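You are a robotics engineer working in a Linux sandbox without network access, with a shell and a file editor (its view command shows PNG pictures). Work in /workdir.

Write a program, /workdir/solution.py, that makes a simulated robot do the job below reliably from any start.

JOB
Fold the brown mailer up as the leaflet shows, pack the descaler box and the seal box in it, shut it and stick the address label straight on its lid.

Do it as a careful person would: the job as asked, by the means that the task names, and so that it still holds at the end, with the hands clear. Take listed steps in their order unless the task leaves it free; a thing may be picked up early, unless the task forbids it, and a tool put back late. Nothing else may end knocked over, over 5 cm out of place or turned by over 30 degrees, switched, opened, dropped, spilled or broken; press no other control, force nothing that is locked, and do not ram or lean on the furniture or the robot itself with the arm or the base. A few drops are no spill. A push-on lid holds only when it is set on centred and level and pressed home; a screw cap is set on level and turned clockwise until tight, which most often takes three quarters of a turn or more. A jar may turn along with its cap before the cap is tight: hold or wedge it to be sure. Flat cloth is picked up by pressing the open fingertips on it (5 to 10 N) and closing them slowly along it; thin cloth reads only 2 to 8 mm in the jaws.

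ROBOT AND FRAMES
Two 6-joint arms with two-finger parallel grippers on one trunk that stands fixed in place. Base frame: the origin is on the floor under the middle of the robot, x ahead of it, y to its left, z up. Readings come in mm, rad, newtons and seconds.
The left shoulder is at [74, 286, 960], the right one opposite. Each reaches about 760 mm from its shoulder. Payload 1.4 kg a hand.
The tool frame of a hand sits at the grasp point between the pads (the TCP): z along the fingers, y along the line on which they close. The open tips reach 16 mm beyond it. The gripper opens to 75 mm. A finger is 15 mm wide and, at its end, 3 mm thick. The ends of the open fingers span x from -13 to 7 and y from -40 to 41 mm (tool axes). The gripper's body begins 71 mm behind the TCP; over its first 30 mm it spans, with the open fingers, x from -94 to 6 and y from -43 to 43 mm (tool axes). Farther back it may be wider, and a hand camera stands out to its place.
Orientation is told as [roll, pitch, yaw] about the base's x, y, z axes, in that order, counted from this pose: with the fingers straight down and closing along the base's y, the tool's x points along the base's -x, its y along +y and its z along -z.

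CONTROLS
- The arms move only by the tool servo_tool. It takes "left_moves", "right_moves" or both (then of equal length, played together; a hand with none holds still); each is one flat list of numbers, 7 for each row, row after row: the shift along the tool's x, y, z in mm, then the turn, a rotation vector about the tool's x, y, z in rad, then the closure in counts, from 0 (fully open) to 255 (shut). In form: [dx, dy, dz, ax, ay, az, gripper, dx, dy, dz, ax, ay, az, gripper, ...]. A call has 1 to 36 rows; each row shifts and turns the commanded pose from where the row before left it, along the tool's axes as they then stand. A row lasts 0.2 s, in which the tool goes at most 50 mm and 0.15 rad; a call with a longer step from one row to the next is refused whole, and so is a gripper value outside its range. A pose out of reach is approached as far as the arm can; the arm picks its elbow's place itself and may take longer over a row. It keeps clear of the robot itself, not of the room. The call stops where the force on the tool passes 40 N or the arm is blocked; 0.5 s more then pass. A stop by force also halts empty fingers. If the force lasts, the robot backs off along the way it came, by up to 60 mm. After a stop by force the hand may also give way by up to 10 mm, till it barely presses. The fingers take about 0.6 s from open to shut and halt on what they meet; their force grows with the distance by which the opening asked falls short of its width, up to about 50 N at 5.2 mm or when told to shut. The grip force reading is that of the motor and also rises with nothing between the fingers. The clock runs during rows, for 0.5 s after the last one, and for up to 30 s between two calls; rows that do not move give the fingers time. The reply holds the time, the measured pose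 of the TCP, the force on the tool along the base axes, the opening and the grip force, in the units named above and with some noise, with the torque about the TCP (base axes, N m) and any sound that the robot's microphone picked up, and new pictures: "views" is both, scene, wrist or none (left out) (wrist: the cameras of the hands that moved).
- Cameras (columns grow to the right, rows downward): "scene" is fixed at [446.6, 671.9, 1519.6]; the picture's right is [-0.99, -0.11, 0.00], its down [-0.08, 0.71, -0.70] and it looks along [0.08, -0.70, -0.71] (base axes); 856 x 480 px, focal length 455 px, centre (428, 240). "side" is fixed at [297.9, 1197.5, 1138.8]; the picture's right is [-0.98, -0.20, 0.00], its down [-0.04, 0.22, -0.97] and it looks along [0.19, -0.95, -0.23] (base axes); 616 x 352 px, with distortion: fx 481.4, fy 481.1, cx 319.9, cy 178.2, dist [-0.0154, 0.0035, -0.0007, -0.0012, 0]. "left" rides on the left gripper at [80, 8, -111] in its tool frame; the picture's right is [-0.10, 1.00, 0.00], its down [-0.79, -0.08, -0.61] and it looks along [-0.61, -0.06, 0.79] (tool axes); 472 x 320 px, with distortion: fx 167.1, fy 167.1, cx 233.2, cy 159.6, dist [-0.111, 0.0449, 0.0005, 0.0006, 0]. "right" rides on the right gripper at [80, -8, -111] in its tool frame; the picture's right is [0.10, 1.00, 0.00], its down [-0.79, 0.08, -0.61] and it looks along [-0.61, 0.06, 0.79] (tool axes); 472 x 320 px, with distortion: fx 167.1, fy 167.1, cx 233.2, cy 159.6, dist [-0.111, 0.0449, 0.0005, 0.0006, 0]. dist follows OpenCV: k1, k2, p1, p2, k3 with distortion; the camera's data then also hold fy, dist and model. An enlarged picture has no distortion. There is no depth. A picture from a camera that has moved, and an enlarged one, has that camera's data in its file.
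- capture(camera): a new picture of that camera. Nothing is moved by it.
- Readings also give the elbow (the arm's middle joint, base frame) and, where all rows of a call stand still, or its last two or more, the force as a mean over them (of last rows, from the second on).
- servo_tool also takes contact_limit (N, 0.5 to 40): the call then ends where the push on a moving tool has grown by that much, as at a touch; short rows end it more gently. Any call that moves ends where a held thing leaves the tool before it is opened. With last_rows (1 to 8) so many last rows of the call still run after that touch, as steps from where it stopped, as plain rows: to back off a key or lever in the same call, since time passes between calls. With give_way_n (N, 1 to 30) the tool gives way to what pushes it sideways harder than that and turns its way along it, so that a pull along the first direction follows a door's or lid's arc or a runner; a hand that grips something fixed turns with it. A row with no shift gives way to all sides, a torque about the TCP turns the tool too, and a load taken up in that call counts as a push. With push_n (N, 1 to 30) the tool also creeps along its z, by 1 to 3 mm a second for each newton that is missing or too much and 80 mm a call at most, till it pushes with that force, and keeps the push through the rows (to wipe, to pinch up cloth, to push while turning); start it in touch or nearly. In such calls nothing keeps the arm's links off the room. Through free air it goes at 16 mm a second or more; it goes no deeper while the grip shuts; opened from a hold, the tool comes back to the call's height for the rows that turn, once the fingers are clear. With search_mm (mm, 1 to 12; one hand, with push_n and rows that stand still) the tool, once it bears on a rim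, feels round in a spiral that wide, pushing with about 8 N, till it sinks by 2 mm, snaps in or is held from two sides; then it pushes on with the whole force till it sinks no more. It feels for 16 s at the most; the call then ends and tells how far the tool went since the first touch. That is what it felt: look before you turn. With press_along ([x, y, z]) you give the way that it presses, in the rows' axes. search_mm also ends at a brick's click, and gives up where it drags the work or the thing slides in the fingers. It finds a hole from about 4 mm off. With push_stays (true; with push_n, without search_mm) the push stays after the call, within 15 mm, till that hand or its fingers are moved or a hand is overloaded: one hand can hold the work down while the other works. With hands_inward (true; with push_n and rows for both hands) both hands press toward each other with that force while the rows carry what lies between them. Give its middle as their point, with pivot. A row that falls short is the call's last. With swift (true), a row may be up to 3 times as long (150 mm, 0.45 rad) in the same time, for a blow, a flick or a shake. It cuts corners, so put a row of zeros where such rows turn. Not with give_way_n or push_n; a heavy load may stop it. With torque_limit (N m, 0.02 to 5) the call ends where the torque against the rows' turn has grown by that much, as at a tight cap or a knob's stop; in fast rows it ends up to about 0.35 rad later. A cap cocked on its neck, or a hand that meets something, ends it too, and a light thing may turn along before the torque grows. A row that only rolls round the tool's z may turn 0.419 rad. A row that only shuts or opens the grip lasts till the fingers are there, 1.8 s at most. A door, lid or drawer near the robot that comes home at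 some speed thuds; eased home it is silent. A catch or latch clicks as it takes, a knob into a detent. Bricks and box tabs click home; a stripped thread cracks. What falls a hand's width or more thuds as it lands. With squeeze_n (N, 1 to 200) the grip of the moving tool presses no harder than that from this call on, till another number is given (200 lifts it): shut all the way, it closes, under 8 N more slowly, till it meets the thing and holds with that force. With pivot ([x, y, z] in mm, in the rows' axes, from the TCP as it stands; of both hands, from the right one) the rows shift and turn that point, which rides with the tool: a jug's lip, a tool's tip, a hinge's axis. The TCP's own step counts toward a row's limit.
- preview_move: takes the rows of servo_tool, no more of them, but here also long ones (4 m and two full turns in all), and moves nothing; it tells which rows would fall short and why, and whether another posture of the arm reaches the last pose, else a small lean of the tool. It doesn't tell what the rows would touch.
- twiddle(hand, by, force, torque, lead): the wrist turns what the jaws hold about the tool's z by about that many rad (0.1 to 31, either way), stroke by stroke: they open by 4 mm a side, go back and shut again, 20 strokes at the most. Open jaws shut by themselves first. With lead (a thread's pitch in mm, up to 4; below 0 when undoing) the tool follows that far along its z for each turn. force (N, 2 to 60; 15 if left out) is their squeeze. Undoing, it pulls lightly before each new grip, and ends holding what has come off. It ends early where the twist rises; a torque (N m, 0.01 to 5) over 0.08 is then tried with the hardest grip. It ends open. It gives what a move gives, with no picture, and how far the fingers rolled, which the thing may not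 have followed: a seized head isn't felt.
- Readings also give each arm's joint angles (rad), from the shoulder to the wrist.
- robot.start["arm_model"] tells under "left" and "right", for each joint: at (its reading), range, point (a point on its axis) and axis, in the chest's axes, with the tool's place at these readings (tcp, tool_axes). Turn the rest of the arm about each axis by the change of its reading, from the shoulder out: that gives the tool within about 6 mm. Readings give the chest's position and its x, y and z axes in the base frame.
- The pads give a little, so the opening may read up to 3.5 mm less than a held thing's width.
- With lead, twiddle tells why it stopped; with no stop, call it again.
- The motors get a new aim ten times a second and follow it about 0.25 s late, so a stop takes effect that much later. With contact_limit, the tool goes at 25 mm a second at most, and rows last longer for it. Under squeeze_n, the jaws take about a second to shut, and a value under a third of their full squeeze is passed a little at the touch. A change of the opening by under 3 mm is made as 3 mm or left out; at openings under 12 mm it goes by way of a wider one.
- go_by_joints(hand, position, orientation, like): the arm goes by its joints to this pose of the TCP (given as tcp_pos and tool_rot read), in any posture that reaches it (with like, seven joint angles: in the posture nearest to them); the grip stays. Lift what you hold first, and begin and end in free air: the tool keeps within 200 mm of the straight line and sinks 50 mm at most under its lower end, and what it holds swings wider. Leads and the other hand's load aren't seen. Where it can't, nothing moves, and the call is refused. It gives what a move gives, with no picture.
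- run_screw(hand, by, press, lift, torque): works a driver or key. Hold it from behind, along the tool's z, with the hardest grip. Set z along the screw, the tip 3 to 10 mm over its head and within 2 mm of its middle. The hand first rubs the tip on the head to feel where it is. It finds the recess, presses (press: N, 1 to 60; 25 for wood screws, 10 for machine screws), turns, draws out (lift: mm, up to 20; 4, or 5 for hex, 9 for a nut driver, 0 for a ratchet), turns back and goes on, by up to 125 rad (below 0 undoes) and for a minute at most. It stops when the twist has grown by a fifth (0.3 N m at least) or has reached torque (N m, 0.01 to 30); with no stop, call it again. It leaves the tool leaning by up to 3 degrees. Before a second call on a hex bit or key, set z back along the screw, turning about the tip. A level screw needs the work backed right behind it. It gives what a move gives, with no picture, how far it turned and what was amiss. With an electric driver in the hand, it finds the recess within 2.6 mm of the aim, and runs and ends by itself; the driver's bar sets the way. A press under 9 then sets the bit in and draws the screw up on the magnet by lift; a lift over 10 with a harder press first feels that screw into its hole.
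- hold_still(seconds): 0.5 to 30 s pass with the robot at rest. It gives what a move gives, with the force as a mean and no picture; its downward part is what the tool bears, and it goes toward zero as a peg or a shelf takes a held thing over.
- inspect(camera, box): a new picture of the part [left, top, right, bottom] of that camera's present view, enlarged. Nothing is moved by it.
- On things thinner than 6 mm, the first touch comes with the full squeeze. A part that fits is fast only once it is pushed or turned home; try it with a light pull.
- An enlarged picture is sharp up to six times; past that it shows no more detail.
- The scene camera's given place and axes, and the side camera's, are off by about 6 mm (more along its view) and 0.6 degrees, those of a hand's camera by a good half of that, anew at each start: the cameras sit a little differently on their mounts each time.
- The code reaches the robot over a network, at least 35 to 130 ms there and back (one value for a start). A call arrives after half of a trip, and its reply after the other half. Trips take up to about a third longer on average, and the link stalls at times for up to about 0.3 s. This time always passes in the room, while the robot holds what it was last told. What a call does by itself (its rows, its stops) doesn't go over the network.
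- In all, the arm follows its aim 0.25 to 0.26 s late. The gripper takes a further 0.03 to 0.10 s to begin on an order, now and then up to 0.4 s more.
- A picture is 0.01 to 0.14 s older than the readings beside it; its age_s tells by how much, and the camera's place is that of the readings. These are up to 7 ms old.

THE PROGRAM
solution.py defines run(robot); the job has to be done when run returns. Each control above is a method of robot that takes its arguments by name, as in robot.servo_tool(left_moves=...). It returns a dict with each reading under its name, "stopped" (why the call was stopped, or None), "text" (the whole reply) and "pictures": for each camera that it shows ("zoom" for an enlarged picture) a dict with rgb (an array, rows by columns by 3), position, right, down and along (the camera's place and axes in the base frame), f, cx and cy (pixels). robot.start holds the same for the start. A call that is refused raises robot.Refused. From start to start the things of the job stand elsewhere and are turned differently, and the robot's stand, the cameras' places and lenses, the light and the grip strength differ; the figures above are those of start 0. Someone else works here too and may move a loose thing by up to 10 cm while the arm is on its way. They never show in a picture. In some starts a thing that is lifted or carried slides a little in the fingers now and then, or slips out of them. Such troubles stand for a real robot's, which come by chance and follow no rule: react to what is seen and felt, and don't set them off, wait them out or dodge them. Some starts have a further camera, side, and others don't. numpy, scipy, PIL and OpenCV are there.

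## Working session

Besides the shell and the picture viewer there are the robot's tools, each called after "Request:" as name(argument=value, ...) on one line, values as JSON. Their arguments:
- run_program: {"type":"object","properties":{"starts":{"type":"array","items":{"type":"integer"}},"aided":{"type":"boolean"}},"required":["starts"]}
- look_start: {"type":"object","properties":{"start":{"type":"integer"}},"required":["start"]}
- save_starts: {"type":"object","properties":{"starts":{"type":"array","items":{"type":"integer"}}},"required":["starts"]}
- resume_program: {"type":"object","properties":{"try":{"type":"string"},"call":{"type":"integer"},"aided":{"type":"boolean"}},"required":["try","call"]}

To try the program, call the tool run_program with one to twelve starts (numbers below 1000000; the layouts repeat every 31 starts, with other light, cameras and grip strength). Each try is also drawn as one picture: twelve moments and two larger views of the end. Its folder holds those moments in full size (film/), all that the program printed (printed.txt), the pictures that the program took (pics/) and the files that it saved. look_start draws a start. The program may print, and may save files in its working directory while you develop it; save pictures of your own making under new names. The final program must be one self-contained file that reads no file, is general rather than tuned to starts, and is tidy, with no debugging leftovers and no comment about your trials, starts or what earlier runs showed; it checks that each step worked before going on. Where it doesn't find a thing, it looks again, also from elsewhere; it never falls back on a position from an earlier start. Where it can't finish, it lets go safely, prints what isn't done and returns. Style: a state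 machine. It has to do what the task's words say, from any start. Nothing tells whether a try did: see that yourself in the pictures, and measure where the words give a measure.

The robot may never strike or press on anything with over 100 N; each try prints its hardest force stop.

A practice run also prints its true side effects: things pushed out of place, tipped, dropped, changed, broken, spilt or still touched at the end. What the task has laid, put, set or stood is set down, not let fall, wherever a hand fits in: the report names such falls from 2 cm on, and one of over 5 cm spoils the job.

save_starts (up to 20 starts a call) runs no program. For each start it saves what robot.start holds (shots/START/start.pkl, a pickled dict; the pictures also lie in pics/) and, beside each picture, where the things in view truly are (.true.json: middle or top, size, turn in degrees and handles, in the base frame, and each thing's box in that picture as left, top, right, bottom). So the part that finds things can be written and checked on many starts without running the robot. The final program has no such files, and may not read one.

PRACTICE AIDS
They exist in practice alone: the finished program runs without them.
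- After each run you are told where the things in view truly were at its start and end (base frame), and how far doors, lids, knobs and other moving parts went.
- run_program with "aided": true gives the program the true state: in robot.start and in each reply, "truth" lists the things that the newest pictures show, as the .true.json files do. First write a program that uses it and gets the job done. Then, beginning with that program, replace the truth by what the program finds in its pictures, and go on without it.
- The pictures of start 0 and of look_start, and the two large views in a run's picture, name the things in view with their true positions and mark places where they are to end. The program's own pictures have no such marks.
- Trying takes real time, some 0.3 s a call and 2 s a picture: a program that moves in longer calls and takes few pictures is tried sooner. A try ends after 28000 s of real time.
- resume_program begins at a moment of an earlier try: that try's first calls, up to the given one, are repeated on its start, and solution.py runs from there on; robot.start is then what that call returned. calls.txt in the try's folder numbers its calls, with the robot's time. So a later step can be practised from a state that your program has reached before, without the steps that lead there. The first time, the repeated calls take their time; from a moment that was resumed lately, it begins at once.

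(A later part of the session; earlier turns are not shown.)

Request:
run_program(starts=[0,3,12,20,26,27], aided=true)

```text
start 0: the program ran to its end; ended at 1044 s after 696 calls; force stops 1, the hardest at 40 N; side effects: sp seals is still touched; picture: runs/095_start0/film.png
truly, at the start (base frame, mm): brown mailer middle [424.0, 115.0, 741.0], turned -84.0 degrees; descaler box middle [561.0, -416.0, 762.0], turned -17.0 degrees; brown mailer inside top [428.0, 115.0, 743.0], turned -84.0 degrees; seal box middle [586.0, -335.0, 761.0], turned -17.0 degrees; address label middle [616.0, -241.0, 827.0], turned -17.0 degrees; brown mailer right front ear middle [345.0, -16.0, 741.0], turned to -0.0 degrees (shut 90.0, open 0.0); brown mailer front wall middle [332.0, 106.0, 741.0], turned to 0.0 degrees (shut 90.0, open 0.0); brown mailer right outer wall middle [437.0, -15.0, 741.0], turned to 0.0 degrees (shut 90.0, open 0.0); brown mailer right wall top middle [440.0, -49.0, 741.0], turned to 0.0 degrees (shut 90.0, open 0.0); brown mailer left front ear middle [321.0, 228.0, 741.0], turned to -0.0 degrees (shut 90.0, open 0.0); brown mailer right inner wall middle [443.0, -84.0, 741.0], turned to 0.0 degrees (shut 90.0, open 0.0); brown mailer left outer wall middle [412.0, 244.0, 741.0], turned to 0.0 degrees (shut 90.0, open 0.0); brown mailer right back ear middle [527.0, 2.0, 741.0], turned to 0.0 degrees (shut 90.0, open 0.0); brown mailer back wall middle [517.0, 124.0, 741.0], turned to -0.0 degrees (shut 90.0, open 0.0); brown mailer left wall top middle [408.0, 279.0, 741.0], turned to 0.0 degrees (shut 90.0, open 0.0); brown mailer left inner wall middle [405.0, 313.0, 741.0], turned to 0.0 degrees (shut 90.0, open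 0.0)
truly, at the end (base frame, mm): brown mailer middle [427.0, 176.0, 741.0], turned -55.0 degrees; descaler box middle [407.0, 197.0, 753.0], turned 36.0 degrees; brown mailer inside top [430.0, 178.0, 743.0], turned -55.0 degrees; seal box middle [459.0, 12.0, 882.0], turned 25.0 degrees; address label middle [616.0, -241.0, 827.0], turned -17.0 degrees; brown mailer right wall top middle [482.0, 98.0, 805.0], turned to 82.0 degrees (shut 90.0, open 0.0); brown mailer right front ear middle [454.0, 78.0, 772.0], turned to 89.5 degrees (shut 90.0, open 0.0); brown mailer right lid wing middle [546.0, 125.0, 865.0], turned to 0.0 degrees (shut 90.0, open 0.0); brown mailer right outer wall middle [484.0, 95.0, 773.0], turned to 89.6 degrees (shut 90.0, open 0.0); brown mailer right inner wall middle [480.0, 101.0, 774.0], turned to 97.3 degrees (shut 90.0, open 0.0); brown mailer right back ear middle [510.0, 118.0, 772.0], turned to 89.5 degrees (shut 90.0, open 0.0); brown mailer tuck flap middle [489.0, 220.0, 952.0], turned to 1.1 degrees (shut 90.0, open 0.0); brown mailer front wall middle [377.0, 140.0, 773.0], turned to 89.3 degrees (shut 90.0, open 0.0); brown mailer lid middle [482.0, 215.0, 864.0], turned to -4.7 degrees (shut 90.0, open 0.0); brown mailer left wall top middle [372.0, 253.0, 805.0], turned to 84.5 degrees (shut 90.0, open 0.0); brown mailer left front ear middle [344.0, 233.0, 772.0], turned to 89.5 degrees (shut 90.0, open 0.0)
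truly, parts that move: brown mailer right front ear turns from 90 (shut) to 0 (open) degrees: -0 at the start, -4.9 to 151.9 on the way, 89.5 at the end; brown mailer front wall turns from 90 (shut) to 0 (open) degrees: 0 at the start, 0 to 137.4 on the way, 89.3 at the end; brown mailer right outer wall turns from 90 (shut) to 0 (open) degrees: 0 at the start, 0 to 90.4 on the way, 89.6 at the end; brown mailer right wall top turns from 90 (shut) to 0 (open) degrees: 0 at the start, 0 to 83.9 on the way, 82 at the end; brown mailer left front ear turns from 90 (shut) to 0 (open) degrees: -0 at the start, -4.9 to 150.7 on the way, 89.5 at the end; brown mailer right inner wall turns from 90 (shut) to 0 (open) degrees: 0 at the start, 0 to 111.6 on the way, 97.3 at the end; brown mailer left outer wall turns from 90 (shut) to 0 (open) degrees: 0 at the start, -0.1 to 90.4 on the way, 89.6 at the end; brown mailer right back ear turns from 90 (shut) to 0 (open) degrees: 0 at the start, -78.4 to 148.6 on the way, 89.5 at the end
reached
packing_seals
#642 packing_seals: the seal box is no longer where it was seen
#674 packing_seals: a move was cut short: row 1 (row 1: the arm would meet the other arm; short by 22.0 mm and
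#694 packing_seals: a move was cut short: row 1 (row 1: the arm would meet the other arm; short by 7.0 mm and

start 3: the program ran to its end; ended at 506 s after 301 calls; force stops 0; side effects: sp box is still touched; sp box front is still touched; picture: runs/095_start3/film.png
truly, at the start (base frame, mm): brown mailer middle [359.0, 215.0, 741.0], turned -51.0 degrees; descaler box middle [651.0, -135.0, 762.0], turned 106.0 degrees; brown mailer inside top [362.0, 217.0, 743.0], turned -51.0 degrees; seal box middle [570.0, -159.0, 761.0], turned 106.0 degrees; address label middle [476.0, -186.0, 827.0], turned 106.0 degrees; brown mailer front wall middle [286.0, 156.0, 741.0], turned to 0.0 degrees (shut 90.0, open 0.0); brown mailer right front ear middle [364.0, 62.0, 741.0], turned to -0.0 degrees (shut 90.0, open 0.0); brown mailer right outer wall middle [440.0, 113.0, 741.0], turned to 0.0 degrees (shut 90.0, open 0.0); brown mailer right wall top middle [462.0, 86.0, 741.0], turned to 0.0 degrees (shut 90.0, open 0.0); brown mailer left front ear middle [210.0, 252.0, 741.0], turned to -0.0 degrees (shut 90.0, open 0.0); brown mailer back wall middle [431.0, 273.0, 741.0], turned to -0.0 degrees (shut 90.0, open 0.0); brown mailer right inner wall middle [484.0, 60.0, 741.0], turned to 0.0 degrees (shut 90.0, open 0.0); brown mailer left outer wall middle [277.0, 316.0, 741.0], turned to 0.0 degrees (shut 90.0, open 0.0); brown mailer right back ear middle [507.0, 177.0, 741.0], turned to 0.0 degrees (shut 90.0, open 0.0); brown mailer left wall top middle [255.0, 343.0, 741.0], turned to 0.0 degrees (shut 90.0, open 0.0); brown mailer left back ear middle [353.0, 367.0, 741.0], turned to 0.0 degrees (shut 90.0, open 0.0)
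truly, at the end (base frame, mm): brown mailer middle [390.0, 303.0, 741.0], turned 6.0 degrees; descaler box middle [651.0, -135.0, 762.0], turned 106.0 degrees; brown mailer inside top [389.0, 307.0, 743.0], turned 6.0 degrees; seal box middle [570.0, -159.0, 761.0], turned 106.0 degrees; address label middle [476.0, -186.0, 827.0], turned 106.0 degrees; brown mailer front wall middle [399.0, 215.0, 756.0], turned to 27.4 degrees (shut 90.0, open 0.0); brown mailer back wall middle [383.0, 368.0, 773.0], turned to 83.6 degrees (shut 90.0, open 0.0); brown mailer left front ear middle [277.0, 203.0, 756.0], turned to 1.3 degrees (shut 90.0, open 0.0); brown mailer right outer wall middle [519.0, 317.0, 742.0], turned to 0.1 degrees (shut 90.0, open 0.0); brown mailer right back ear middle [499.0, 395.0, 770.0], turned to -32.0 degrees (shut 90.0, open 0.0); brown mailer lid middle [380.0, 391.0, 861.0], turned to -12.6 degrees (shut 90.0, open 0.0); brown mailer right front ear middle [521.0, 229.0, 755.0], turned to 0.1 degrees (shut 90.0, open 0.0); brown mailer right wall top middle [554.0, 321.0, 742.0], turned to -0.0 degrees (shut 90.0, open 0.0); brown mailer left outer wall middle [260.0, 290.0, 742.0], turned to 0.6 degrees (shut 90.0, open 0.0); brown mailer right lid wing middle [490.0, 403.0, 862.0], turned to -0.0 degrees (shut 90.0, open 0.0); brown mailer left back ear middle [264.0, 370.0, 770.0], turned to -32.1 degrees (shut 90.0, open 0.0)
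truly, parts that move: brown mailer front wall turns from 90 (shut) to 0 (open) degrees: 0 at the start, 0 to 38.7 on the way, 27.4 at the end; brown mailer right front ear turns from 90 (shut) to 0 (open) degrees: -0 at the start, -0 to 0.1 on the way, 0.1 at the end; brown mailer right outer wall turns from 90 (shut) to 0 (open) degrees: 0 at the start, 0 to 0.4 on the way, 0.1 at the end; brown mailer right wall top turns from 90 (shut) to 0 (open) degrees: 0 at the start, 0 to 0 on the way, -0 at the end; brown mailer left front ear turns from 90 (shut) to 0 (open) degrees: -0 at the start, -0 to 1.4 on the way, 1.3 at the end; brown mailer back wall turns from 90 (shut) to 0 (open) degrees: -0 at the start, -0 to 162.3 on the way, 83.6 at the end; brown mailer right inner wall turns from 90 (shut) to 0 (open) degrees: 0 at the start, 0 to 0 on the way, 0 at the end; brown mailer left outer wall turns from 90 (shut) to 0 (open) degrees: 0 at the start, 0 to 4.8 on the way, 0.6 at the end
reached
raising_front
#205 raising_front: a move was cut short: stopped in row 2 (right hand): the arm was blocked (hand on somethin
#251 raising_front: a move was cut short: stopped in row 2 (right hand): the arm was blocked (hand on somethin
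#300 raising_front: a move was cut short: stopped in row 2 (right hand): the arm was blocked (hand on somethin

start 12: the program ran to its end; ended at 1362 s after 836 calls; force stops 0; side effects: none; picture: runs/095_start12/film.png
truly, at the start (base frame, mm): brown mailer middle [445.0, 217.0, 741.0], turned -63.0 degrees; descaler box middle [547.0, -205.0, 762.0], turned -62.0 degrees; brown mailer inside top [448.0, 218.0, 743.0], turned -63.0 degrees; seal box middle [621.0, -165.0, 761.0], turned -62.0 degrees; address label middle [708.0, -118.0, 827.0], turned -62.0 degrees; brown mailer front wall middle [362.0, 174.0, 741.0], turned to 0.0 degrees (shut 90.0, open 0.0); brown mailer left front ear middle [307.0, 283.0, 741.0], turned to -0.0 degrees (shut 90.0, open 0.0); brown mailer right front ear middle [420.0, 66.0, 741.0], turned to -0.0 degrees (shut 90.0, open 0.0); brown mailer left outer wall middle [385.0, 332.0, 741.0], turned to 0.0 degrees (shut 90.0, open 0.0); brown mailer right outer wall middle [505.0, 101.0, 741.0], turned to 0.0 degrees (shut 90.0, open 0.0); brown mailer left wall top middle [369.0, 363.0, 741.0], turned to 0.0 degrees (shut 90.0, open 0.0); brown mailer right wall top middle [521.0, 70.0, 741.0], turned to 0.0 degrees (shut 90.0, open 0.0); brown mailer left inner wall middle [353.0, 393.0, 741.0], turned to 0.0 degrees (shut 90.0, open 0.0); brown mailer back wall middle [527.0, 259.0, 741.0], turned to -0.0 degrees (shut 90.0, open 0.0); brown mailer right inner wall middle [536.0, 40.0, 741.0], turned to 0.0 degrees (shut 90.0, open 0.0); brown mailer left back ear middle [470.0, 367.0, 741.0], turned to 0.0 degrees (shut 90.0, open 0.0)
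truly, at the end (base frame, mm): brown mailer middle [377.0, 195.0, 741.0], turned -87.0 degrees; descaler box middle [372.0, 228.0, 753.0], turned 3.0 degrees; brown mailer inside top [381.0, 196.0, 743.0], turned -87.0 degrees; seal box middle [373.0, 161.0, 752.0], turned 3.0 degrees; address label middle [379.0, 184.0, 804.0], turned -88.0 degrees; brown mailer left front ear middle [338.0, 289.0, 772.0], turned to 89.5 degrees (shut 90.0, open 0.0)
truly, parts that move: brown mailer front wall turns from 90 (shut) to 0 (open) degrees: 0 at the start, 0 to 136 on the way, 89.2 at the end; brown mailer left front ear turns from 90 (shut) to 0 (open) degrees: -0 at the start, -2.7 to 149.9 on the way, 89.5 at the end; brown mailer right front ear turns from 90 (shut) to 0 (open) degrees: -0 at the start, -2.7 to 152 on the way, 89.5 at the end; brown mailer left outer wall turns from 90 (shut) to 0 (open) degrees: 0 at the start, -1.6 to 90.4 on the way, 89.6 at the end; brown mailer right outer wall turns from 90 (shut) to 0 (open) degrees: 0 at the start, 0 to 90.4 on the way, 89.6 at the end; brown mailer left wall top turns from 90 (shut) to 0 (open) degrees: 0 at the start, -0.2 to 99.2 on the way, 82.7 at the end; brown mailer right wall top turns from 90 (shut) to 0 (open) degrees: 0 at the start, 0 to 99.2 on the way, 82.6 at the end; brown mailer left inner wall turns from 90 (shut) to 0 (open) degrees: 0 at the start, -0.4 to 107.5 on the way, 96.6 at the end
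reached
checking

start 20: the program ran to its end; ended at 1366 s after 860 calls; force stops 1, the hardest at 40 N; side effects: none; picture: runs/095_start20/film.png
truly, at the start (base frame, mm): brown mailer middle [369.0, 276.0, 741.0], turned -90.0 degrees; descaler box middle [405.0, -249.0, 762.0], turned -36.0 degrees; brown mailer inside top [373.0, 276.0, 743.0], turned -90.0 degrees; seal box middle [456.0, -180.0, 761.0], turned -36.0 degrees; address label middle [514.0, -102.0, 827.0], turned -36.0 degrees; brown mailer right outer wall middle [369.0, 146.0, 741.0], turned to 0.0 degrees (shut 90.0, open 0.0); brown mailer right front ear middle [277.0, 154.0, 741.0], turned to -0.0 degrees (shut 90.0, open 0.0); brown mailer front wall middle [277.0, 277.0, 741.0], turned to 0.0 degrees (shut 90.0, open 0.0); brown mailer right wall top middle [369.0, 112.0, 741.0], turned to 0.0 degrees (shut 90.0, open 0.0); brown mailer right back ear middle [461.0, 154.0, 741.0], turned to 0.0 degrees (shut 90.0, open 0.0); brown mailer right inner wall middle [368.0, 77.0, 741.0], turned to 0.0 degrees (shut 90.0, open 0.0); brown mailer back wall middle [463.0, 276.0, 741.0], turned to -0.0 degrees (shut 90.0, open 0.0); brown mailer left front ear middle [278.0, 399.0, 741.0], turned to -0.0 degrees (shut 90.0, open 0.0); brown mailer left outer wall middle [370.0, 406.0, 741.0], turned to 0.0 degrees (shut 90.0, open 0.0); brown mailer right lid wing middle [554.0, 165.0, 741.0], turned to 0.0 degrees (shut 90.0, open 0.0); brown mailer left back ear middle [462.0, 398.0, 741.0], turned to 0.0 degrees (shut 90.0, open 0.0)
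truly, at the end (base frame, mm): brown mailer middle [387.0, 196.0, 741.0], turned -86.0 degrees; descaler box middle [380.0, 225.0, 753.0], turned 5.0 degrees; brown mailer inside top [391.0, 196.0, 743.0], turned -86.0 degrees; seal box middle [383.0, 163.0, 752.0], turned 5.0 degrees; address label middle [383.0, 185.0, 804.0], turned 91.0 degrees; brown mailer left front ear middle [345.0, 288.0, 772.0], turned to 89.5 degrees (shut 90.0, open 0.0)
truly, parts that move: brown mailer right outer wall turns from 90 (shut) to 0 (open) degrees: 0 at the start, 0 to 90.4 on the way, 89.6 at the end; brown mailer right front ear turns from 90 (shut) to 0 (open) degrees: -0 at the start, -4.1 to 153.2 on the way, 89.5 at the end; brown mailer front wall turns from 90 (shut) to 0 (open) degrees: 0 at the start, 0 to 137.1 on the way, 89.2 at the end; brown mailer right wall top turns from 90 (shut) to 0 (open) degrees: 0 at the start, 0 to 99.2 on the way, 81.8 at the end; brown mailer right back ear turns from 90 (shut) to 0 (open) degrees: 0 at the start, -60.6 to 148.9 on the way, 89.6 at the end; brown mailer right inner wall turns from 90 (shut) to 0 (open) degrees: 0 at the start, -2.8 to 111 on the way, 97.4 at the end; brown mailer back wall turns from 90 (shut) to 0 (open) degrees: -0 at the start, -0 to 157.7 on the way, 91.2 at the end; brown mailer left front ear turns from 90 (shut) to 0 (open) degrees: -0 at the start, -4.1 to 150.9 on the way, 89.5 at the end
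reached
checking

start 26: the program ran to its end; ended at 964 s after 611 calls; force stops 0; side effects: none; picture: runs/095_start26/film.png
truly, at the start (base frame, mm): brown mailer middle [346.0, 263.0, 741.0], turned -36.0 degrees; descaler box middle [313.0, -269.0, 762.0], turned -20.0 degrees; brown mailer inside top [349.0, 266.0, 743.0], turned -36.0 degrees; seal box middle [342.0, -189.0, 761.0], turned -20.0 degrees; address label middle [375.0, -97.0, 827.0], turned -20.0 degrees; label feeder middle [388.0, -61.0, 789.0], turned -20.0 degrees; service pack board middle [352.0, -161.0, 746.0], turned -20.0 degrees; brown mailer front wall middle [291.0, 188.0, 741.0], turned to 0.0 degrees (shut 90.0, open 0.0); brown mailer right front ear middle [390.0, 117.0, 741.0], turned to -0.0 degrees (shut 90.0, open 0.0); brown mailer right outer wall middle [451.0, 186.0, 741.0], turned to 0.0 degrees (shut 90.0, open 0.0); brown mailer left front ear middle [194.0, 262.0, 741.0], turned to -0.0 degrees (shut 90.0, open 0.0); brown mailer right wall top middle [479.0, 165.0, 741.0], turned to 0.0 degrees (shut 90.0, open 0.0); brown mailer left outer wall middle [242.0, 340.0, 741.0], turned to 0.0 degrees (shut 90.0, open 0.0); brown mailer right inner wall middle [507.0, 145.0, 741.0], turned to 0.0 degrees (shut 90.0, open 0.0); brown mailer back wall middle [402.0, 338.0, 741.0], turned to -0.0 degrees (shut 90.0, open 0.0); brown mailer left wall top middle [214.0, 361.0, 741.0], turned to 0.0 degrees (shut 90.0, open 0.0)
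truly, at the end (base frame, mm): brown mailer middle [431.0, 166.0, 741.0], turned -55.0 degrees; descaler box middle [320.0, -266.0, 762.0], turned -19.0 degrees; brown mailer inside top [434.0, 168.0, 743.0], turned -55.0 degrees; seal box middle [342.0, -189.0, 761.0], turned -20.0 degrees; address label middle [375.0, -97.0, 827.0], turned -20.0 degrees; brown mailer left lid wing middle [426.0, 298.0, 865.0], turned to 0.0 degrees (shut 90.0, open 0.0); brown mailer left wall top middle [376.0, 244.0, 805.0], turned to 83.0 degrees (shut 90.0, open 0.0); brown mailer left outer wall middle [374.0, 246.0, 773.0], turned to 89.6 degrees (shut 90.0, open 0.0); brown mailer left back ear middle [404.0, 264.0, 772.0], turned to 89.5 degrees (shut 90.0, open 0.0); brown mailer left inner wall middle [378.0, 241.0, 774.0], turned to 96.3 degrees (shut 90.0, open 0.0); brown mailer left front ear middle [348.0, 224.0, 772.0], turned to 89.5 degrees (shut 90.0, open 0.0); brown mailer tuck flap middle [500.0, 215.0, 951.0], turned to 1.0 degrees (shut 90.0, open 0.0); brown mailer lid middle [489.0, 207.0, 864.0], turned to -7.9 degrees (shut 90.0, open 0.0); brown mailer back wall middle [481.0, 202.0, 773.0], turned to 89.1 degrees (shut 90.0, open 0.0)
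truly, parts that move: brown mailer front wall turns from 90 (shut) to 0 (open) degrees: 0 at the start, 0 to 137.9 on the way, 89.1 at the end; brown mailer right front ear turns from 90 (shut) to 0 (open) degrees: -0 at the start, -5.7 to 153.6 on the way, 89.5 at the end; brown mailer right outer wall turns from 90 (shut) to 0 (open) degrees: 0 at the start, 0 to 90.4 on the way, 89.6 at the end; brown mailer left front ear turns from 90 (shut) to 0 (open) degrees: -0 at the start, -5.7 to 145.4 on the way, 89.5 at the end; brown mailer right wall top turns from 90 (shut) to 0 (open) degrees: 0 at the start, 0 to 99.5 on the way, 86.3 at the end; brown mailer left outer wall turns from 90 (shut) to 0 (open) degrees: 0 at the start, 0 to 90.4 on the way, 89.6 at the end; brown mailer right inner wall turns from 90 (shut) to 0 (open) degrees: 0 at the start, 0 to 106.1 on the way, 93 at the end; brown mailer back wall turns from 90 (shut) to 0 (open) degrees: -0 at the start, -0 to 162.2 on the way, 89.1 at the end
reached
packing_descaler

start 27: the program ran to its end; ended at 844 s after 571 calls; force stops 0; side effects: none; picture: runs/095_start27/film.png
truly, at the start (base frame, mm): brown mailer middle [300.0, 240.0, 741.0], turned -92.0 degrees; descaler box middle [237.0, -182.0, 762.0], turned -74.0 degrees; brown mailer inside top [304.0, 240.0, 743.0], turned -92.0 degrees; seal box middle [318.0, -158.0, 761.0], turned -74.0 degrees; address label middle [412.0, -131.0, 827.0], turned -74.0 degrees; brown mailer back wall middle [393.0, 237.0, 741.0], turned to -0.0 degrees (shut 90.0, open 0.0); brown mailer right back ear middle [388.0, 115.0, 741.0], turned to 0.0 degrees (shut 90.0, open 0.0); brown mailer right outer wall middle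 [296.0, 110.0, 741.0], turned to 0.0 degrees (shut 90.0, open 0.0); brown mailer right wall top middle [295.0, 75.0, 741.0], turned to 0.0 degrees (shut 90.0, open 0.0); brown mailer lid middle [484.0, 234.0, 741.0], turned to -0.0 degrees (shut 90.0, open 0.0); brown mailer front wall middle [207.0, 243.0, 741.0], turned to 0.0 degrees (shut 90.0, open 0.0); brown mailer right inner wall middle [294.0, 41.0, 741.0], turned to 0.0 degrees (shut 90.0, open 0.0); brown mailer right lid wing middle [482.0, 124.0, 741.0], turned to 0.0 degrees (shut 90.0, open 0.0); service pack board middle [347.0, -150.0, 746.0], turned -74.0 degrees; brown mailer right front ear middle [204.0, 120.0, 741.0], turned to -0.0 degrees (shut 90.0, open 0.0); brown mailer left back ear middle [396.0, 359.0, 741.0], turned to 0.0 degrees (shut 90.0, open 0.0)
truly, at the end (base frame, mm): brown mailer middle [441.0, 167.0, 741.0], turned -56.0 degrees; descaler box middle [237.0, -182.0, 762.0], turned -74.0 degrees; brown mailer inside top [444.0, 169.0, 743.0], turned -56.0 degrees; seal box middle [318.0, -158.0, 761.0], turned -74.0 degrees; address label middle [412.0, -131.0, 827.0], turned -74.0 degrees; service pack board middle [347.0, -150.0, 746.0], turned -74.0 degrees; brown mailer tuck flap middle [511.0, 215.0, 950.0], turned to 1.3 degrees (shut 90.0, open 0.0); brown mailer front wall middle [389.0, 132.0, 773.0], turned to 89.1 degrees (shut 90.0, open 0.0); brown mailer lid middle [500.0, 208.0, 864.0], turned to -8.2 degrees (shut 90.0, open 0.0); label feeder middle [449.0, -121.0, 789.0], turned -74.0 degrees; brown mailer left wall top middle [387.0, 246.0, 805.0], turned to 80.7 degrees (shut 90.0, open 0.0); brown mailer right wall top middle [494.0, 89.0, 805.0],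 turned to 81.6 degrees (shut 90.0, open 0.0); brown mailer left front ear middle [359.0, 226.0, 772.0], turned to 89.5 degrees (shut 90.0, open 0.0); brown mailer right front ear middle [466.0, 69.0, 772.0], turned to 89.5 degrees (shut 90.0, open 0.0); brown mailer left lid wing middle [438.0, 299.0, 865.0], turned to 0.0 degrees (shut 90.0, open 0.0); brown mailer right lid wing middle [562.0, 117.0, 865.0], turned to 0.0 degrees (shut 90.0, open 0.0)
truly, parts that move: brown mailer back wall turns from 90 (shut) to 0 (open) degrees: -0 at the start, -0 to 160.9 on the way, 89.1 at the end; brown mailer right back ear turns from 90 (shut) to 0 (open) degrees: 0 at the start, -69.8 to 151.6 on the way, 89.5 at the end; brown mailer right outer wall turns from 90 (shut) to 0 (open) degrees: 0 at the start, 0 to 90.4 on the way, 89.6 at the end; brown mailer right wall top turns from 90 (shut) to 0 (open) degrees: 0 at the start, 0 to 99 on the way, 81.6 at the end; brown mailer lid turns from 90 (shut) to 0 (open) degrees: -0 at the start, -34.4 to 44.2 on the way, -8.2 at the end; brown mailer front wall turns from 90 (shut) to 0 (open) degrees: 0 at the start, 0 to 136.4 on the way, 89.1 at the end; brown mailer right inner wall turns from 90 (shut) to 0 (open) degrees: 0 at the start, 0 to 110.1 on the way, 97.7 at the end; brown mailer right lid wing turns from 90 (shut) to 0 (open) degrees: 0 at the start, 0 to 0 on the way, 0 at the end
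reached
packing_descaler
#534 packing_descaler: the descaler box lies out of reach
#550 packing_descaler: the descaler box lies out of reach
#570 packing_descaler: the descaler box lies out of reach
```

```bash
cd /workdir; for s in 3 0 12 20 26 27; do echo == $s; grep -E ' lift |extra' runs/095_start$s/log.txt | sed -E 's/ [lr][bf]e[=?][-0-9]+//g; s/ TF[=?][-0-9]+//; s/ LID[=?][-0-9]+//; s/the commanded pose.*//' | cut -c1-140 | awk -v m=$([ $s = 3 ] && echo 24 || echo 14) 'NR<=m'; done
```

```text
== 3
#195 lift 13 20 4.4 |r e6,-3,-6 F-1,0,4 o41 | 401,293,741 y7 B=90 F=16
#196 lift 22 23 4.4 |r e6,-2,-1 F-0,2,4 o42 | 401,293,742 y7 B=90 F=23
#197 lift 32 32 4.2 |r e7,-1,1 F-1,1,4 o44 | 401,293,741 y7 B=90 F=32
   #198 extra {'stopped in row 2 (right hand)': 'the arm was blocked (hand on something outside); 
   #202 extra {'stopped in row 2 (right hand)': 'the arm was blocked (hand on something outside); 
#242 lift 29 20 3.1 |r e2,8,5 F-0,-0,3 o31 | 397,305,741 y10 B=81 F=30
#243 lift 35 39 3.3 |r e2,-3,-3 F-1,-0,4 o39 | 397,305,741 y10 B=81 F=36
   #244 extra {'stopped in row 1 (right hand)': 'the arm was blocked (hand on something outside); 
   #248 extra {'stopped in row 2 (right hand)': 'the arm was blocked (hand on something outside); 
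#290 lift 30 20 3.0 |r e1,8,6 F-0,0,2 o27 | 392,301,741 y8 B=83 F=30
#291 lift 34 40 3.4 |r e1,-2,-5 F-1,0,3 o34 | 392,301,741 y8 B=83 F=35
#292 lift 37 44 3.8 |r e1,-3,-5 F-1,0,3 o40 | 392,301,741 y8 B=83 F=38
   #293 extra {'stopped in row 1 (right hand)': 'the arm was blocked (hand on something outside); 
   #297 extra {'stopped in row 2 (right hand)': 'the arm was blocked (hand on something outside); 
== 0
   #147 extra {'stopped in row 2 (left hand)': 'the force on the tool passed its limit at 40 N (the readings are from after the stop); 
#234 lift 19 20 3.9 |r e3,4,-3 F-1,-0,4 o39 | 390,292,742 y8 B=96 F=21
#235 lift 30 29 3.7 |r e3,2,0 F-1,1,4 o40 | 390,292,741 y8 B=96 F=31
#236 lift 39 40 3.6 |r e2,-0,-1 F-2,0,4 o43 | 390,292,741 y8 B=96 F=40
#237 lift 42 49 4.0 |r e1,-4,-4 F-2,1,4 o47 | 390,292,741 y8 B=96 F=44
#238 lift 47 52 4.3 |r e0,-3,-3 F-2,1,4 o48 | 390,292,741 y8 B=96 F=48
#239 lift 51 57 4.6 |r e-0,-3,-3 F-2,1,4 o48 | 390,292,741 y8 B=96 F=52
#240 lift 51 61 5.2 |r e-3,-5,-7 F-2,2,4 o51 | 390,292,741 y8 B=96 F=52
#241 lift 51 64 5.9 |r e-4,-5,-7 F-2,1,5 o52 g44.1 | 390,292,741 y8 B=96 F=52
#242 lift 55 67 6.3 |r e-5,-4,-3 F-2,2,5 o50 g44.1 | 389,292,741 y8 B=96 F=56
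#243 lift 56 70 6.8 |r e-6,-6,-4 F-1,3,4 o50 g44.1 | 389,292,741 y8 B=96 F=58
#244 lift 61 73 7.0 |r e-7,-4,-3 F-1,3,5 o49 g44.1 | 389,292,741 y8 B=96 F=62
#245 lift 67 76 7.0 |r e-7,-2,-1 F-1,3,4 o48 g44.3 | 389,292,741 y8 B=96 F=68
#246 lift 72 79 7.0 |r e-7,-3,-2 F-0,4,3 o40 g44.1 | 389,292,741 y8 B=96 F=73
== 12
#197 lift 16 20 4.2 |r e4,2,-5 F-1,-0,5 o39 | 418,292,741 y11 B=90 F=18
#198 lift 25 26 4.1 |r e4,1,-1 F-1,-0,5 o40 | 418,292,741 y11 B=90 F=25
#199 lift 32 35 4.2 |r e3,-0,-3 F-1,0,4 o44 | 418,293,741 y10 B=89 F=32
#200 lift 42 42 4.0 |r e1,1,1 F-1,0,4 o44 | 417,293,741 y10 B=89 F=40
#201 lift 45 52 4.4 |r e-2,-3,-6 F-2,1,5 o48 | 416,294,741 y9 B=89 F=44
#202 lift 50 55 4.7 |r e-2,-2,-4 F-2,1,5 o49 g47.4 | 416,294,741 y9 B=89 F=47
#203 lift 53 60 5.1 |r e-5,-3,-6 F-2,1,5 o49 | 416,294,741 y9 B=89 F=50
#204 lift 54 63 5.7 |r e-6,-4,-7 F-2,1,5 o51 | 416,295,741 y9 B=89 F=50
#205 lift 57 66 6.0 |r e-9,-3,-4 F-1,2,5 o49 g43.8 | 416,295,742 y9 B=89 F=53
#206 lift 63 69 6.3 |r e-9,-2,-3 F-0,3,4 o48 g43.8 | 416,295,742 y9 B=89 F=58
#207 lift 69 73 6.5 |r e-10,-2,-3 F0,3,3 o43 g43.8 | 416,295,742 y9 B=89 F=64
#208 lift 77 79 6.4 |r e-10,-0,-1 F2,4,2 o33 | 416,295,741 y9 B=89 F=72
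#209 lift 83 87 6.6 |r e-5,-2,-3 F2,5,-0 o26 | 416,295,741 y9 B=89 F=78
#210 lift 87 93 6.9 |r e1,-4,-3 F1,4,-0 o21 | 416,295,741 y9 B=89 F=82
== 20
   #123 extra {'stopped in row 2 (left hand)': 'the force on the tool passed its limit at 40 N (the readings are from after the stop); 
#202 lift 19 20 3.9 |r e0,4,-2 F-0,0,4 o40 | 398,277,742 y6 B=90 F=21
#203 lift 27 29 3.9 |r e1,2,-3 F-1,-0,5 o44 | 398,277,742 y6 B=90 F=28
#204 lift 35 37 3.9 |r e1,1,-3 F-1,0,5 o47 | 398,277,741 y6 B=90 F=35
#205 lift 39 45 4.2 |r e-0,-3,-4 F-1,1,4 o49 | 397,277,741 y6 B=90 F=39
#206 lift 42 49 4.6 |r e-0,-3,-4 F-1,0,5 o50 | 397,277,741 y6 B=90 F=42
#207 lift 43 52 5.2 |r e-1,-5,-6 F-2,0,5 o51 | 397,277,741 y6 B=90 F=44
#208 lift 47 55 5.6 |r e-1,-4,-4 F-2,0,5 o50 | 397,277,741 y6 B=90 F=46
#209 lift 49 58 6.1 |r e-2,-4,-4 F-2,1,5 o49 | 397,277,741 y6 B=90 F=49
#210 lift 53 61 6.4 |r e-4,-3,-4 F-1,1,5 o50 | 397,277,741 y6 B=90 F=51
#211 lift 54 64 7.0 |r e-6,-6,-5 F-1,3,3 o51 | 397,277,741 y6 B=90 F=54
#212 lift 58 67 7.0 |r e-6,-4,-3 F0,3,3 o51 | 397,277,741 y6 B=90 F=58
#213 lift 63 70 7.0 |r e-7,-3,-3 F0,4,3 o50 | 397,277,741 y6 B=90 F=63
#214 lift 69 73 7.0 |r e-7,-2,-2 F0,4,3 o49 | 397,277,741 y6 B=90 F=69
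== 26
#182 lift 14 20 4.4 |r e8,-1,-6 F-1,1,4 o36 | 404,285,741 y10 B=91 F=17 LT?1
#183 lift 24 24 4.1 |r e8,1,0 F-1,1,4 o35 | 404,285,741 y10 B=91 F=26 LT?1
#184 lift 35 34 3.9 |r e5,0,1 F-1,2,3 o37 | 404,286,742 y9 B=90 F=34 LT?1
#185 lift 42 45 4.0 |r e-1,-1,-1 F-1,2,3 o39 | 402,288,741 y8 B=90 F=40 LT?1
#186 lift 46 52 4.4 |r e-4,-2,-6 F-1,2,3 o44 | 401,289,741 y7 B=90 F=43 LT?1
#187 lift 52 56 4.5 |r e-4,-0,-4 F-1,2,4 o46 | 401,289,741 y7 B=90 F=49 LT?1
#188 lift 55 62 4.9 |r e-7,-2,-6 F-1,3,4 o45 g44.9 | 401,289,741 y7 B=90 F=51 LT?1
#189 lift 56 65 5.5 |r e-9,-4,-7 F-1,3,4 o44 | 401,289,741 y7 B=90 F=52 LT?1
#190 lift 59 68 5.9 |r e-9,-3,-6 F-1,3,5 o46 | 401,290,742 y7 B=90 F=55 LT?1
#191 lift 62 71 6.3 |r e-9,-3,-6 F0,3,4 o46 | 401,290,741 y7 B=90 F=58 LT?1
#192 lift 66 74 6.7 |r e-9,-3,-5 F0,3,4 o45 | 401,290,742 y7 B=90 F=61 LT?1
#193 lift 70 77 7.0 |r e-9,-3,-5 F1,4,3 o42 | 401,290,741 y7 B=90 F=66 LT?1
#194 lift 76 80 7.0 |r e-10,-2,-4 F2,4,2 o39 | 401,290,741 y7 B=90 F=71 LT?1
#195 lift 82 86 7.0 |r e-10,-2,-3 F2,5,1 o35 | 401,290,741 y7 B=90 F=77 LT?1
== 27
#210 lift 12 20 4.5 |r e-1,-2,-7 F1,2,3 o45 | 417,300,741 y7 B=89 F=15 LT?1
#211 lift 15 23 4.9 |r e-0,-1,-6 F1,2,4 o50 | 417,300,741 y6 B=89 F=18 LT?1
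#212 lift 20 26 5.2 |r e0,-1,-5 F0,2,3 o49 | 417,300,741 y6 B=89 F=21 LT?1
#213 lift 24 30 5.5 |r e1,-1,-6 F0,2,4 o50 | 417,301,741 y6 B=89 F=25 LT?1
#214 lift 28 34 5.9 |r e0,-1,-5 F-0,1,4 o49 | 417,301,741 y6 B=89 F=29 LT?1
#215 lift 33 38 6.1 |r e1,-1,-4 F-1,1,4 o48 | 417,301,741 y6 B=89 F=33 LT?1
#216 lift 37 43 6.4 |r e1,-2,-5 F-1,0,5 o50 | 417,301,741 y6 B=89 F=37 LT?1
#217 lift 39 47 6.9 |r e-1,-4,-5 F-1,0,4 o50 | 417,301,741 y6 B=89 F=39 LT?1
#218 lift 41 50 7.0 |r e-0,-4,-5 F-1,0,5 o50 | 417,301,741 y6 B=89 F=41 LT?1
#219 lift 43 53 7.0 |r e-0,-5,-5 F-1,0,4 o51 g48.5 | 417,301,741 y6 B=89 F=42 LT?1
#220 lift 46 56 7.0 |r e-1,-4,-3 F-1,0,4 o50 | 417,301,741 y6 B=89 F=45 LT?1
#221 lift 47 59 7.0 |r e-2,-6,-5 F-1,1,4 o50 | 417,301,741 y6 B=89 F=47 LT?1
#222 lift 51 62 7.0 |r e-4,-3,-4 F-0,2,4 o48 | 417,301,741 y6 B=89 F=50 LT?1
#223 lift 52 65 7.0 |r e-6,-5,-6 F-0,3,4 o52 | 417,301,741 y6 B=89 F=51 LT?1
```

```bash
cd /workdir && for s in 0 26 27; do echo == $s; awk '/MARK surveying/{c++} c>=1 && !/checkpoint/{print}' runs/095_start$s/log.txt | sed -E 's/\| [0-9]+,[0-9]+,[0-9]+ y.*//' | cut -c1-230 | head -60; done; grep -h "force" runs/095_start0/log.txt runs/095_start20/log.txt | cut -c1-200
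```

```text
== 0
#590 MARK surveying t861 
#593 address label from (480, -220): 0.91 [ 613. -248.  827.] -18
#596    close 0.91 1.00 [ 613.8 -246.4  827. ] -18.0 true [616.0, -241.0, 827.0] -17.0
#599 seal box from (480, -220): 0.75 [ 574. -338.  770.] -24
#602    close 0.91 0.83 [ 582.9 -344.9  770. ] -20.4 true [586.0, -335.0, 761.0] -17.0
#602 MARK packing_descaler t889 
#605 descaler box from (480, -220): 0.76 [ 553. -416.  772.] -18
#608    close 0.75 1.00 [ 557.9 -424.1  772. ] -18.3 true [561.0, -416.0, 762.0] -17.0
#608 grasp 12 (0, 38, 0)
#612    before 1.00 [ 558.4 -423.3  772. ] -17.8 true [561.0, -416.0, 762.0] -17.0
#616 astride |r e-0,1,-1 F1,1,-2 o3 
#617 closed |r e1,1,-0 F0,1,-1 o4 g49.2 
#621   seen q0.84 [426.1 171.3] -54.6 lid=-7~0 
#626 over |r e1,-1,-2 F0,-1,2 o12 g49.2 
#630 down |r e1,-5,-0 F-0,2,-4 o21 g49.2 
#632 MARK packing_descaler t932 
#635    close 0.70 0.78 [405.7 197.1 763. ] -143.9 true [407.0, 197.0, 753.0] 36.0
#635 MARK packing_seals t939 
#638    close 0.91 0.81 [ 585.1 -342.8  770. ] -17.4 true [586.0, -335.0, 761.0] -17.0
#638 grasp 6 (0, 38, 11)
#642    before 0.00 [ 585.1 -342.8  770. ] -17.4 true [576.0, -399.0, 761.0] -16.0
Trouble in packing seals: the seal box is no longer where it was seen
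#642 TROUBLE the seal box is no longer where it was seen ['168, in packing_seals', '174, in pack']
#642 trouble |l e-1,-1,2 F0,0,-1 o2 |r e0,-1,-1 F0,1,-2 o4 
#648   seen q0.94 [427.4 173.2] -54.8  
#653   seen q0.94 [427.3 172.2] -55.1 lid=-7~0 
#655   seen q0.95 [427.3 172.2] -55.1 lid=-7~0 
#655 MARK packing_seals t973 
#658    close 0.89 0.96 [ 573.1 -407.6  770. ] -16.4 true [576.0, -399.0, 761.0] -16.0
#658 grasp 12 (0, 38, 0)
#663    before 1.00 [ 573.5 -406.4  770. ] -16.1 true [576.0, -399.0, 761.0] -16.0
#668 astride |r e1,-0,-1 F0,0,-1 o4 
#669 closed |r e1,-1,-1 F-0,0,-1 o4 g45.0 
   #671 extra {'right hand out of reach, approached as far as the arm can': 'row 20 (row 20: the arm would meet the other arm; short by 19.0 mm and 0.035 rad)'}
   #673 extra {'right hand out of reach, approached as far as the arm can': 'row 1 (row 1: the arm would meet the other arm; short by 22.0 mm and 0.017 rad)'}
Trouble in packing seals: a move was cut short: row 1 (row 1: the arm would meet the other arm; short by 22.0 mm and 0.017 rad)
#674 TROUBLE a move was cut short: row 1 (row 1: the arm would meet the other arm; short by 22.0 mm and 0.017 rad) ['168, in packing_seals', '175, in pack', '145, in put', '101, in swing', '277, in move', '324, in play']
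#674 trouble |l e0,-5,-2 F0,1,-1 o4 |r e0,0,-0 F-0,-0,0 o0 g45.0 
#684   seen q0.92 [427.1 172.8] -54.9  
#689   seen q0.95 [427.6 172.5] -55.1 lid=-7~0 
#691   seen q0.95 [427.4 172.5] -55.1 lid=-7~0 
#691 MARK packing_seals t1036 
   #692 extra {'right hand out of reach, approached as far as the arm can': 'row 20 (row 20: the arm would meet the other arm; short by 6.0 mm and 0.017 rad)'}
   #693 extra {'right hand out of reach, approached as far as the arm can': 'row 1 (row 1: the arm would meet the other arm; short by 7.0 mm and 0.017 rad)'}
Trouble in packing seals: a move was cut short: row 1 (row 1: the arm would meet the other arm; short by 7.0 mm and 0.017 rad)
#694 TROUBLE a move was cut short: row 1 (row 1: the arm would meet the other arm; short by 7.0 mm and 0.017 rad) ['168, in packing_seals', '175, in pack', '145, in put', '101, in swing', '277, in move', '324, in play']
#694 trouble |l e1,-3,-1 F0,1,-1 o3 |r e-0,-0,0 F0,0,-0 o0 g45.0 
== 26
#480 MARK surveying t708 
#483 address label from (480, -220): 0.92 [379. -92. 827.] -18
#486    close 0.88 0.99 [375.6 -91.6 827. ] -19.5 true [375.0, -97.0, 827.0] -20.0
#489 seal box from (480, -220): 0.80 [ 346. -188.  770.] -18
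#492    close 0.86 0.74 [ 344.3 -184.9  770. ] -19.1 true [342.0, -189.0, 761.0] -20.0
#492 MARK packing_descaler t736 
#495 descaler box from (480, -220): 0.86 [ 316. -266.  772.] -18
#498    close 0.81 0.99 [ 315.2 -267.2  772. ] -20.0 true [313.0, -269.0, 762.0] -20.0
#498 grasp -5 (0, 44, 11)
#498 shove [0. 0. 0.] -30 room 33
#504 MARK packing_descaler t757 
#507    close 0.81 0.99 [ 314.8 -267.1  772. ] -19.8 true [313.0, -269.0, 762.0] -20.0
#507 grasp -5 (0, 44, 11)
#507 shove [0. 0. 0.] -30 room 33
#517 MARK packing_descaler t782 
#520    close 0.81 1.00 [ 314.8 -266.2  772. ] -19.8 true [313.0, -269.0, 762.0] -20.0
#520 grasp -5 (0, 44, 11)
#520 shove [0. 0. 0.] -30 room 32
#530 MARK packing_descaler t807 
#533    close 0.81 0.99 [ 315.6 -265.9  772. ] -19.8 true [314.0, -269.0, 762.0] -20.0
#533 grasp -5 (0, 44, 11)
#533 shove [0. 0. 0.] -30 room 32
#542 MARK packing_descaler t832 
#545    close 0.81 0.99 [ 315. -266.  772.] -19.8 true [314.0, -269.0, 762.0] -20.0
#545 grasp -5 (0, 44, 11)
#545 shove [0. 0. 0.] -30 room 32
#555 MARK packing_descaler t857 
#558    close 0.81 0.99 [ 315.9 -266.6  772. ] -19.7 true [314.0, -269.0, 762.0] -20.0
#558 grasp -5 (0, 44, 11)
#558 shove [0. 0. 0.] -30 room 32
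#564 MARK packing_descaler t879 
#567    close 0.81 1.00 [ 315.7 -266.5  772. ] -19.7 true [314.0, -269.0, 762.0] -20.0
#567 grasp -5 (0, 44, 11)
#567 shove [0. 0. 0.] -30 room 32
#577 MARK packing_descaler t904 
#580    close 0.81 1.00 [ 321.8 -263.9  772. ] -19.2 true [320.0, -266.0, 762.0] -19.0
#580 grasp -19 (0, 32, -11)
#580 shove [0. 0. 0.] -30 room 30
#586 MARK packing_descaler t923 
#589    close 0.80 1.00 [ 322.  -263.8  772. ] -19.2 true [320.0, -266.0, 762.0] -19.0
#589 grasp -19 (0, 32, -11)
#589 shove [0. 0. 0.] -30 room 30
#595 MARK packing_descaler t938 
#598    close 0.80 0.99 [ 321.8 -263.3  772. ] -19.1 true [320.0, -266.0, 762.0] -19.0
#598 grasp -19 (0, 32, -11)
#598 shove [0. 0. 0.] -30 room 30
Not done: packing descaler, and the steps after it
== 27
#516 MARK surveying t756 
#519 address label from (480, -220): 0.94 [ 406. -128.  827.] -72
#522    close 0.93 0.99 [ 404.8 -129.5  827. ] -73.3 true [412.0, -131.0, 827.0] -74.0
#525 seal box from (480, -220): 0.76 [ 313. -161.  770.] -72
#528    close 0.90 0.50 [ 311.  -156.4  770. ] -73.2 true [318.0, -158.0, 761.0] -74.0
#528 MARK packing_descaler t770 
#531 descaler box from (480, -220): 0.47 [ 232. -185.  772.] -78
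#534    close 0.63 0.99 [ 227.7 -182.5  772. ] -73.3 true [237.0, -182.0, 762.0] -74.0
#534 grasp -10 (180, 44, 11)
Trouble in packing descaler: the descaler box lies out of reach
#534 TROUBLE the descaler box lies out of reach ['165, in packing_descaler', '172, in pack']
#534 trouble |l e0,0,2 F0,0,-2 o2 |r e2,-2,-0 F-1,0,-2 o2 
#540   seen q0.90 [430.1 168.5] -54.8  
#545   seen q0.93 [430.2 168.9] -54.8 lid=-10~0 
#547   seen q0.94 [430.2 168.9] -54.8 lid=-10~0 
#547 MARK packing_descaler t797 
#550    close 0.64 1.00 [ 227.2 -181.8  772. ] -73.1 true [237.0, -182.0, 762.0] -74.0
#550 grasp -11 (180, 44, 11)
Trouble in packing descaler: the descaler box lies out of reach
#550 TROUBLE the descaler box lies out of reach ['165, in packing_descaler', '172, in pack']
#550 trouble |l e-2,1,5 F1,1,-1 o5 |r e-1,-0,0 F0,0,0 o1 
#560   seen q0.90 [430.2 168.5] -54.8  
#565   seen q0.94 [430.3 168.9] -54.8 lid=-10~0 
#567   seen q0.93 [430.2 168.9] -54.8 lid=-10~0 
#567 MARK packing_descaler t834 
#570    close 0.64 0.94 [ 227.2 -181.8  772. ] -73.3 true [237.0, -182.0, 762.0] -74.0
#570 grasp -11 (180, 44, 11)
Trouble in packing descaler: the descaler box lies out of reach
#570 TROUBLE the descaler box lies out of reach ['165, in packing_descaler', '172, in pack']
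#570 trouble |l e-1,2,3 F1,0,-0 o3 |r e-0,1,1 F-0,-0,-0 o2 
   #147 extra {'stopped in row 2 (left hand)': 'the force on the tool passed its limit at 40 N (the readings are from after the stop); the commanded pose is now the measured one'}
   #123 extra {'stopped in row 2 (left hand)': 'the force on the tool passed its limit at 40 N (the readings are from after the stop); the commanded pose is now the measured one'}
```

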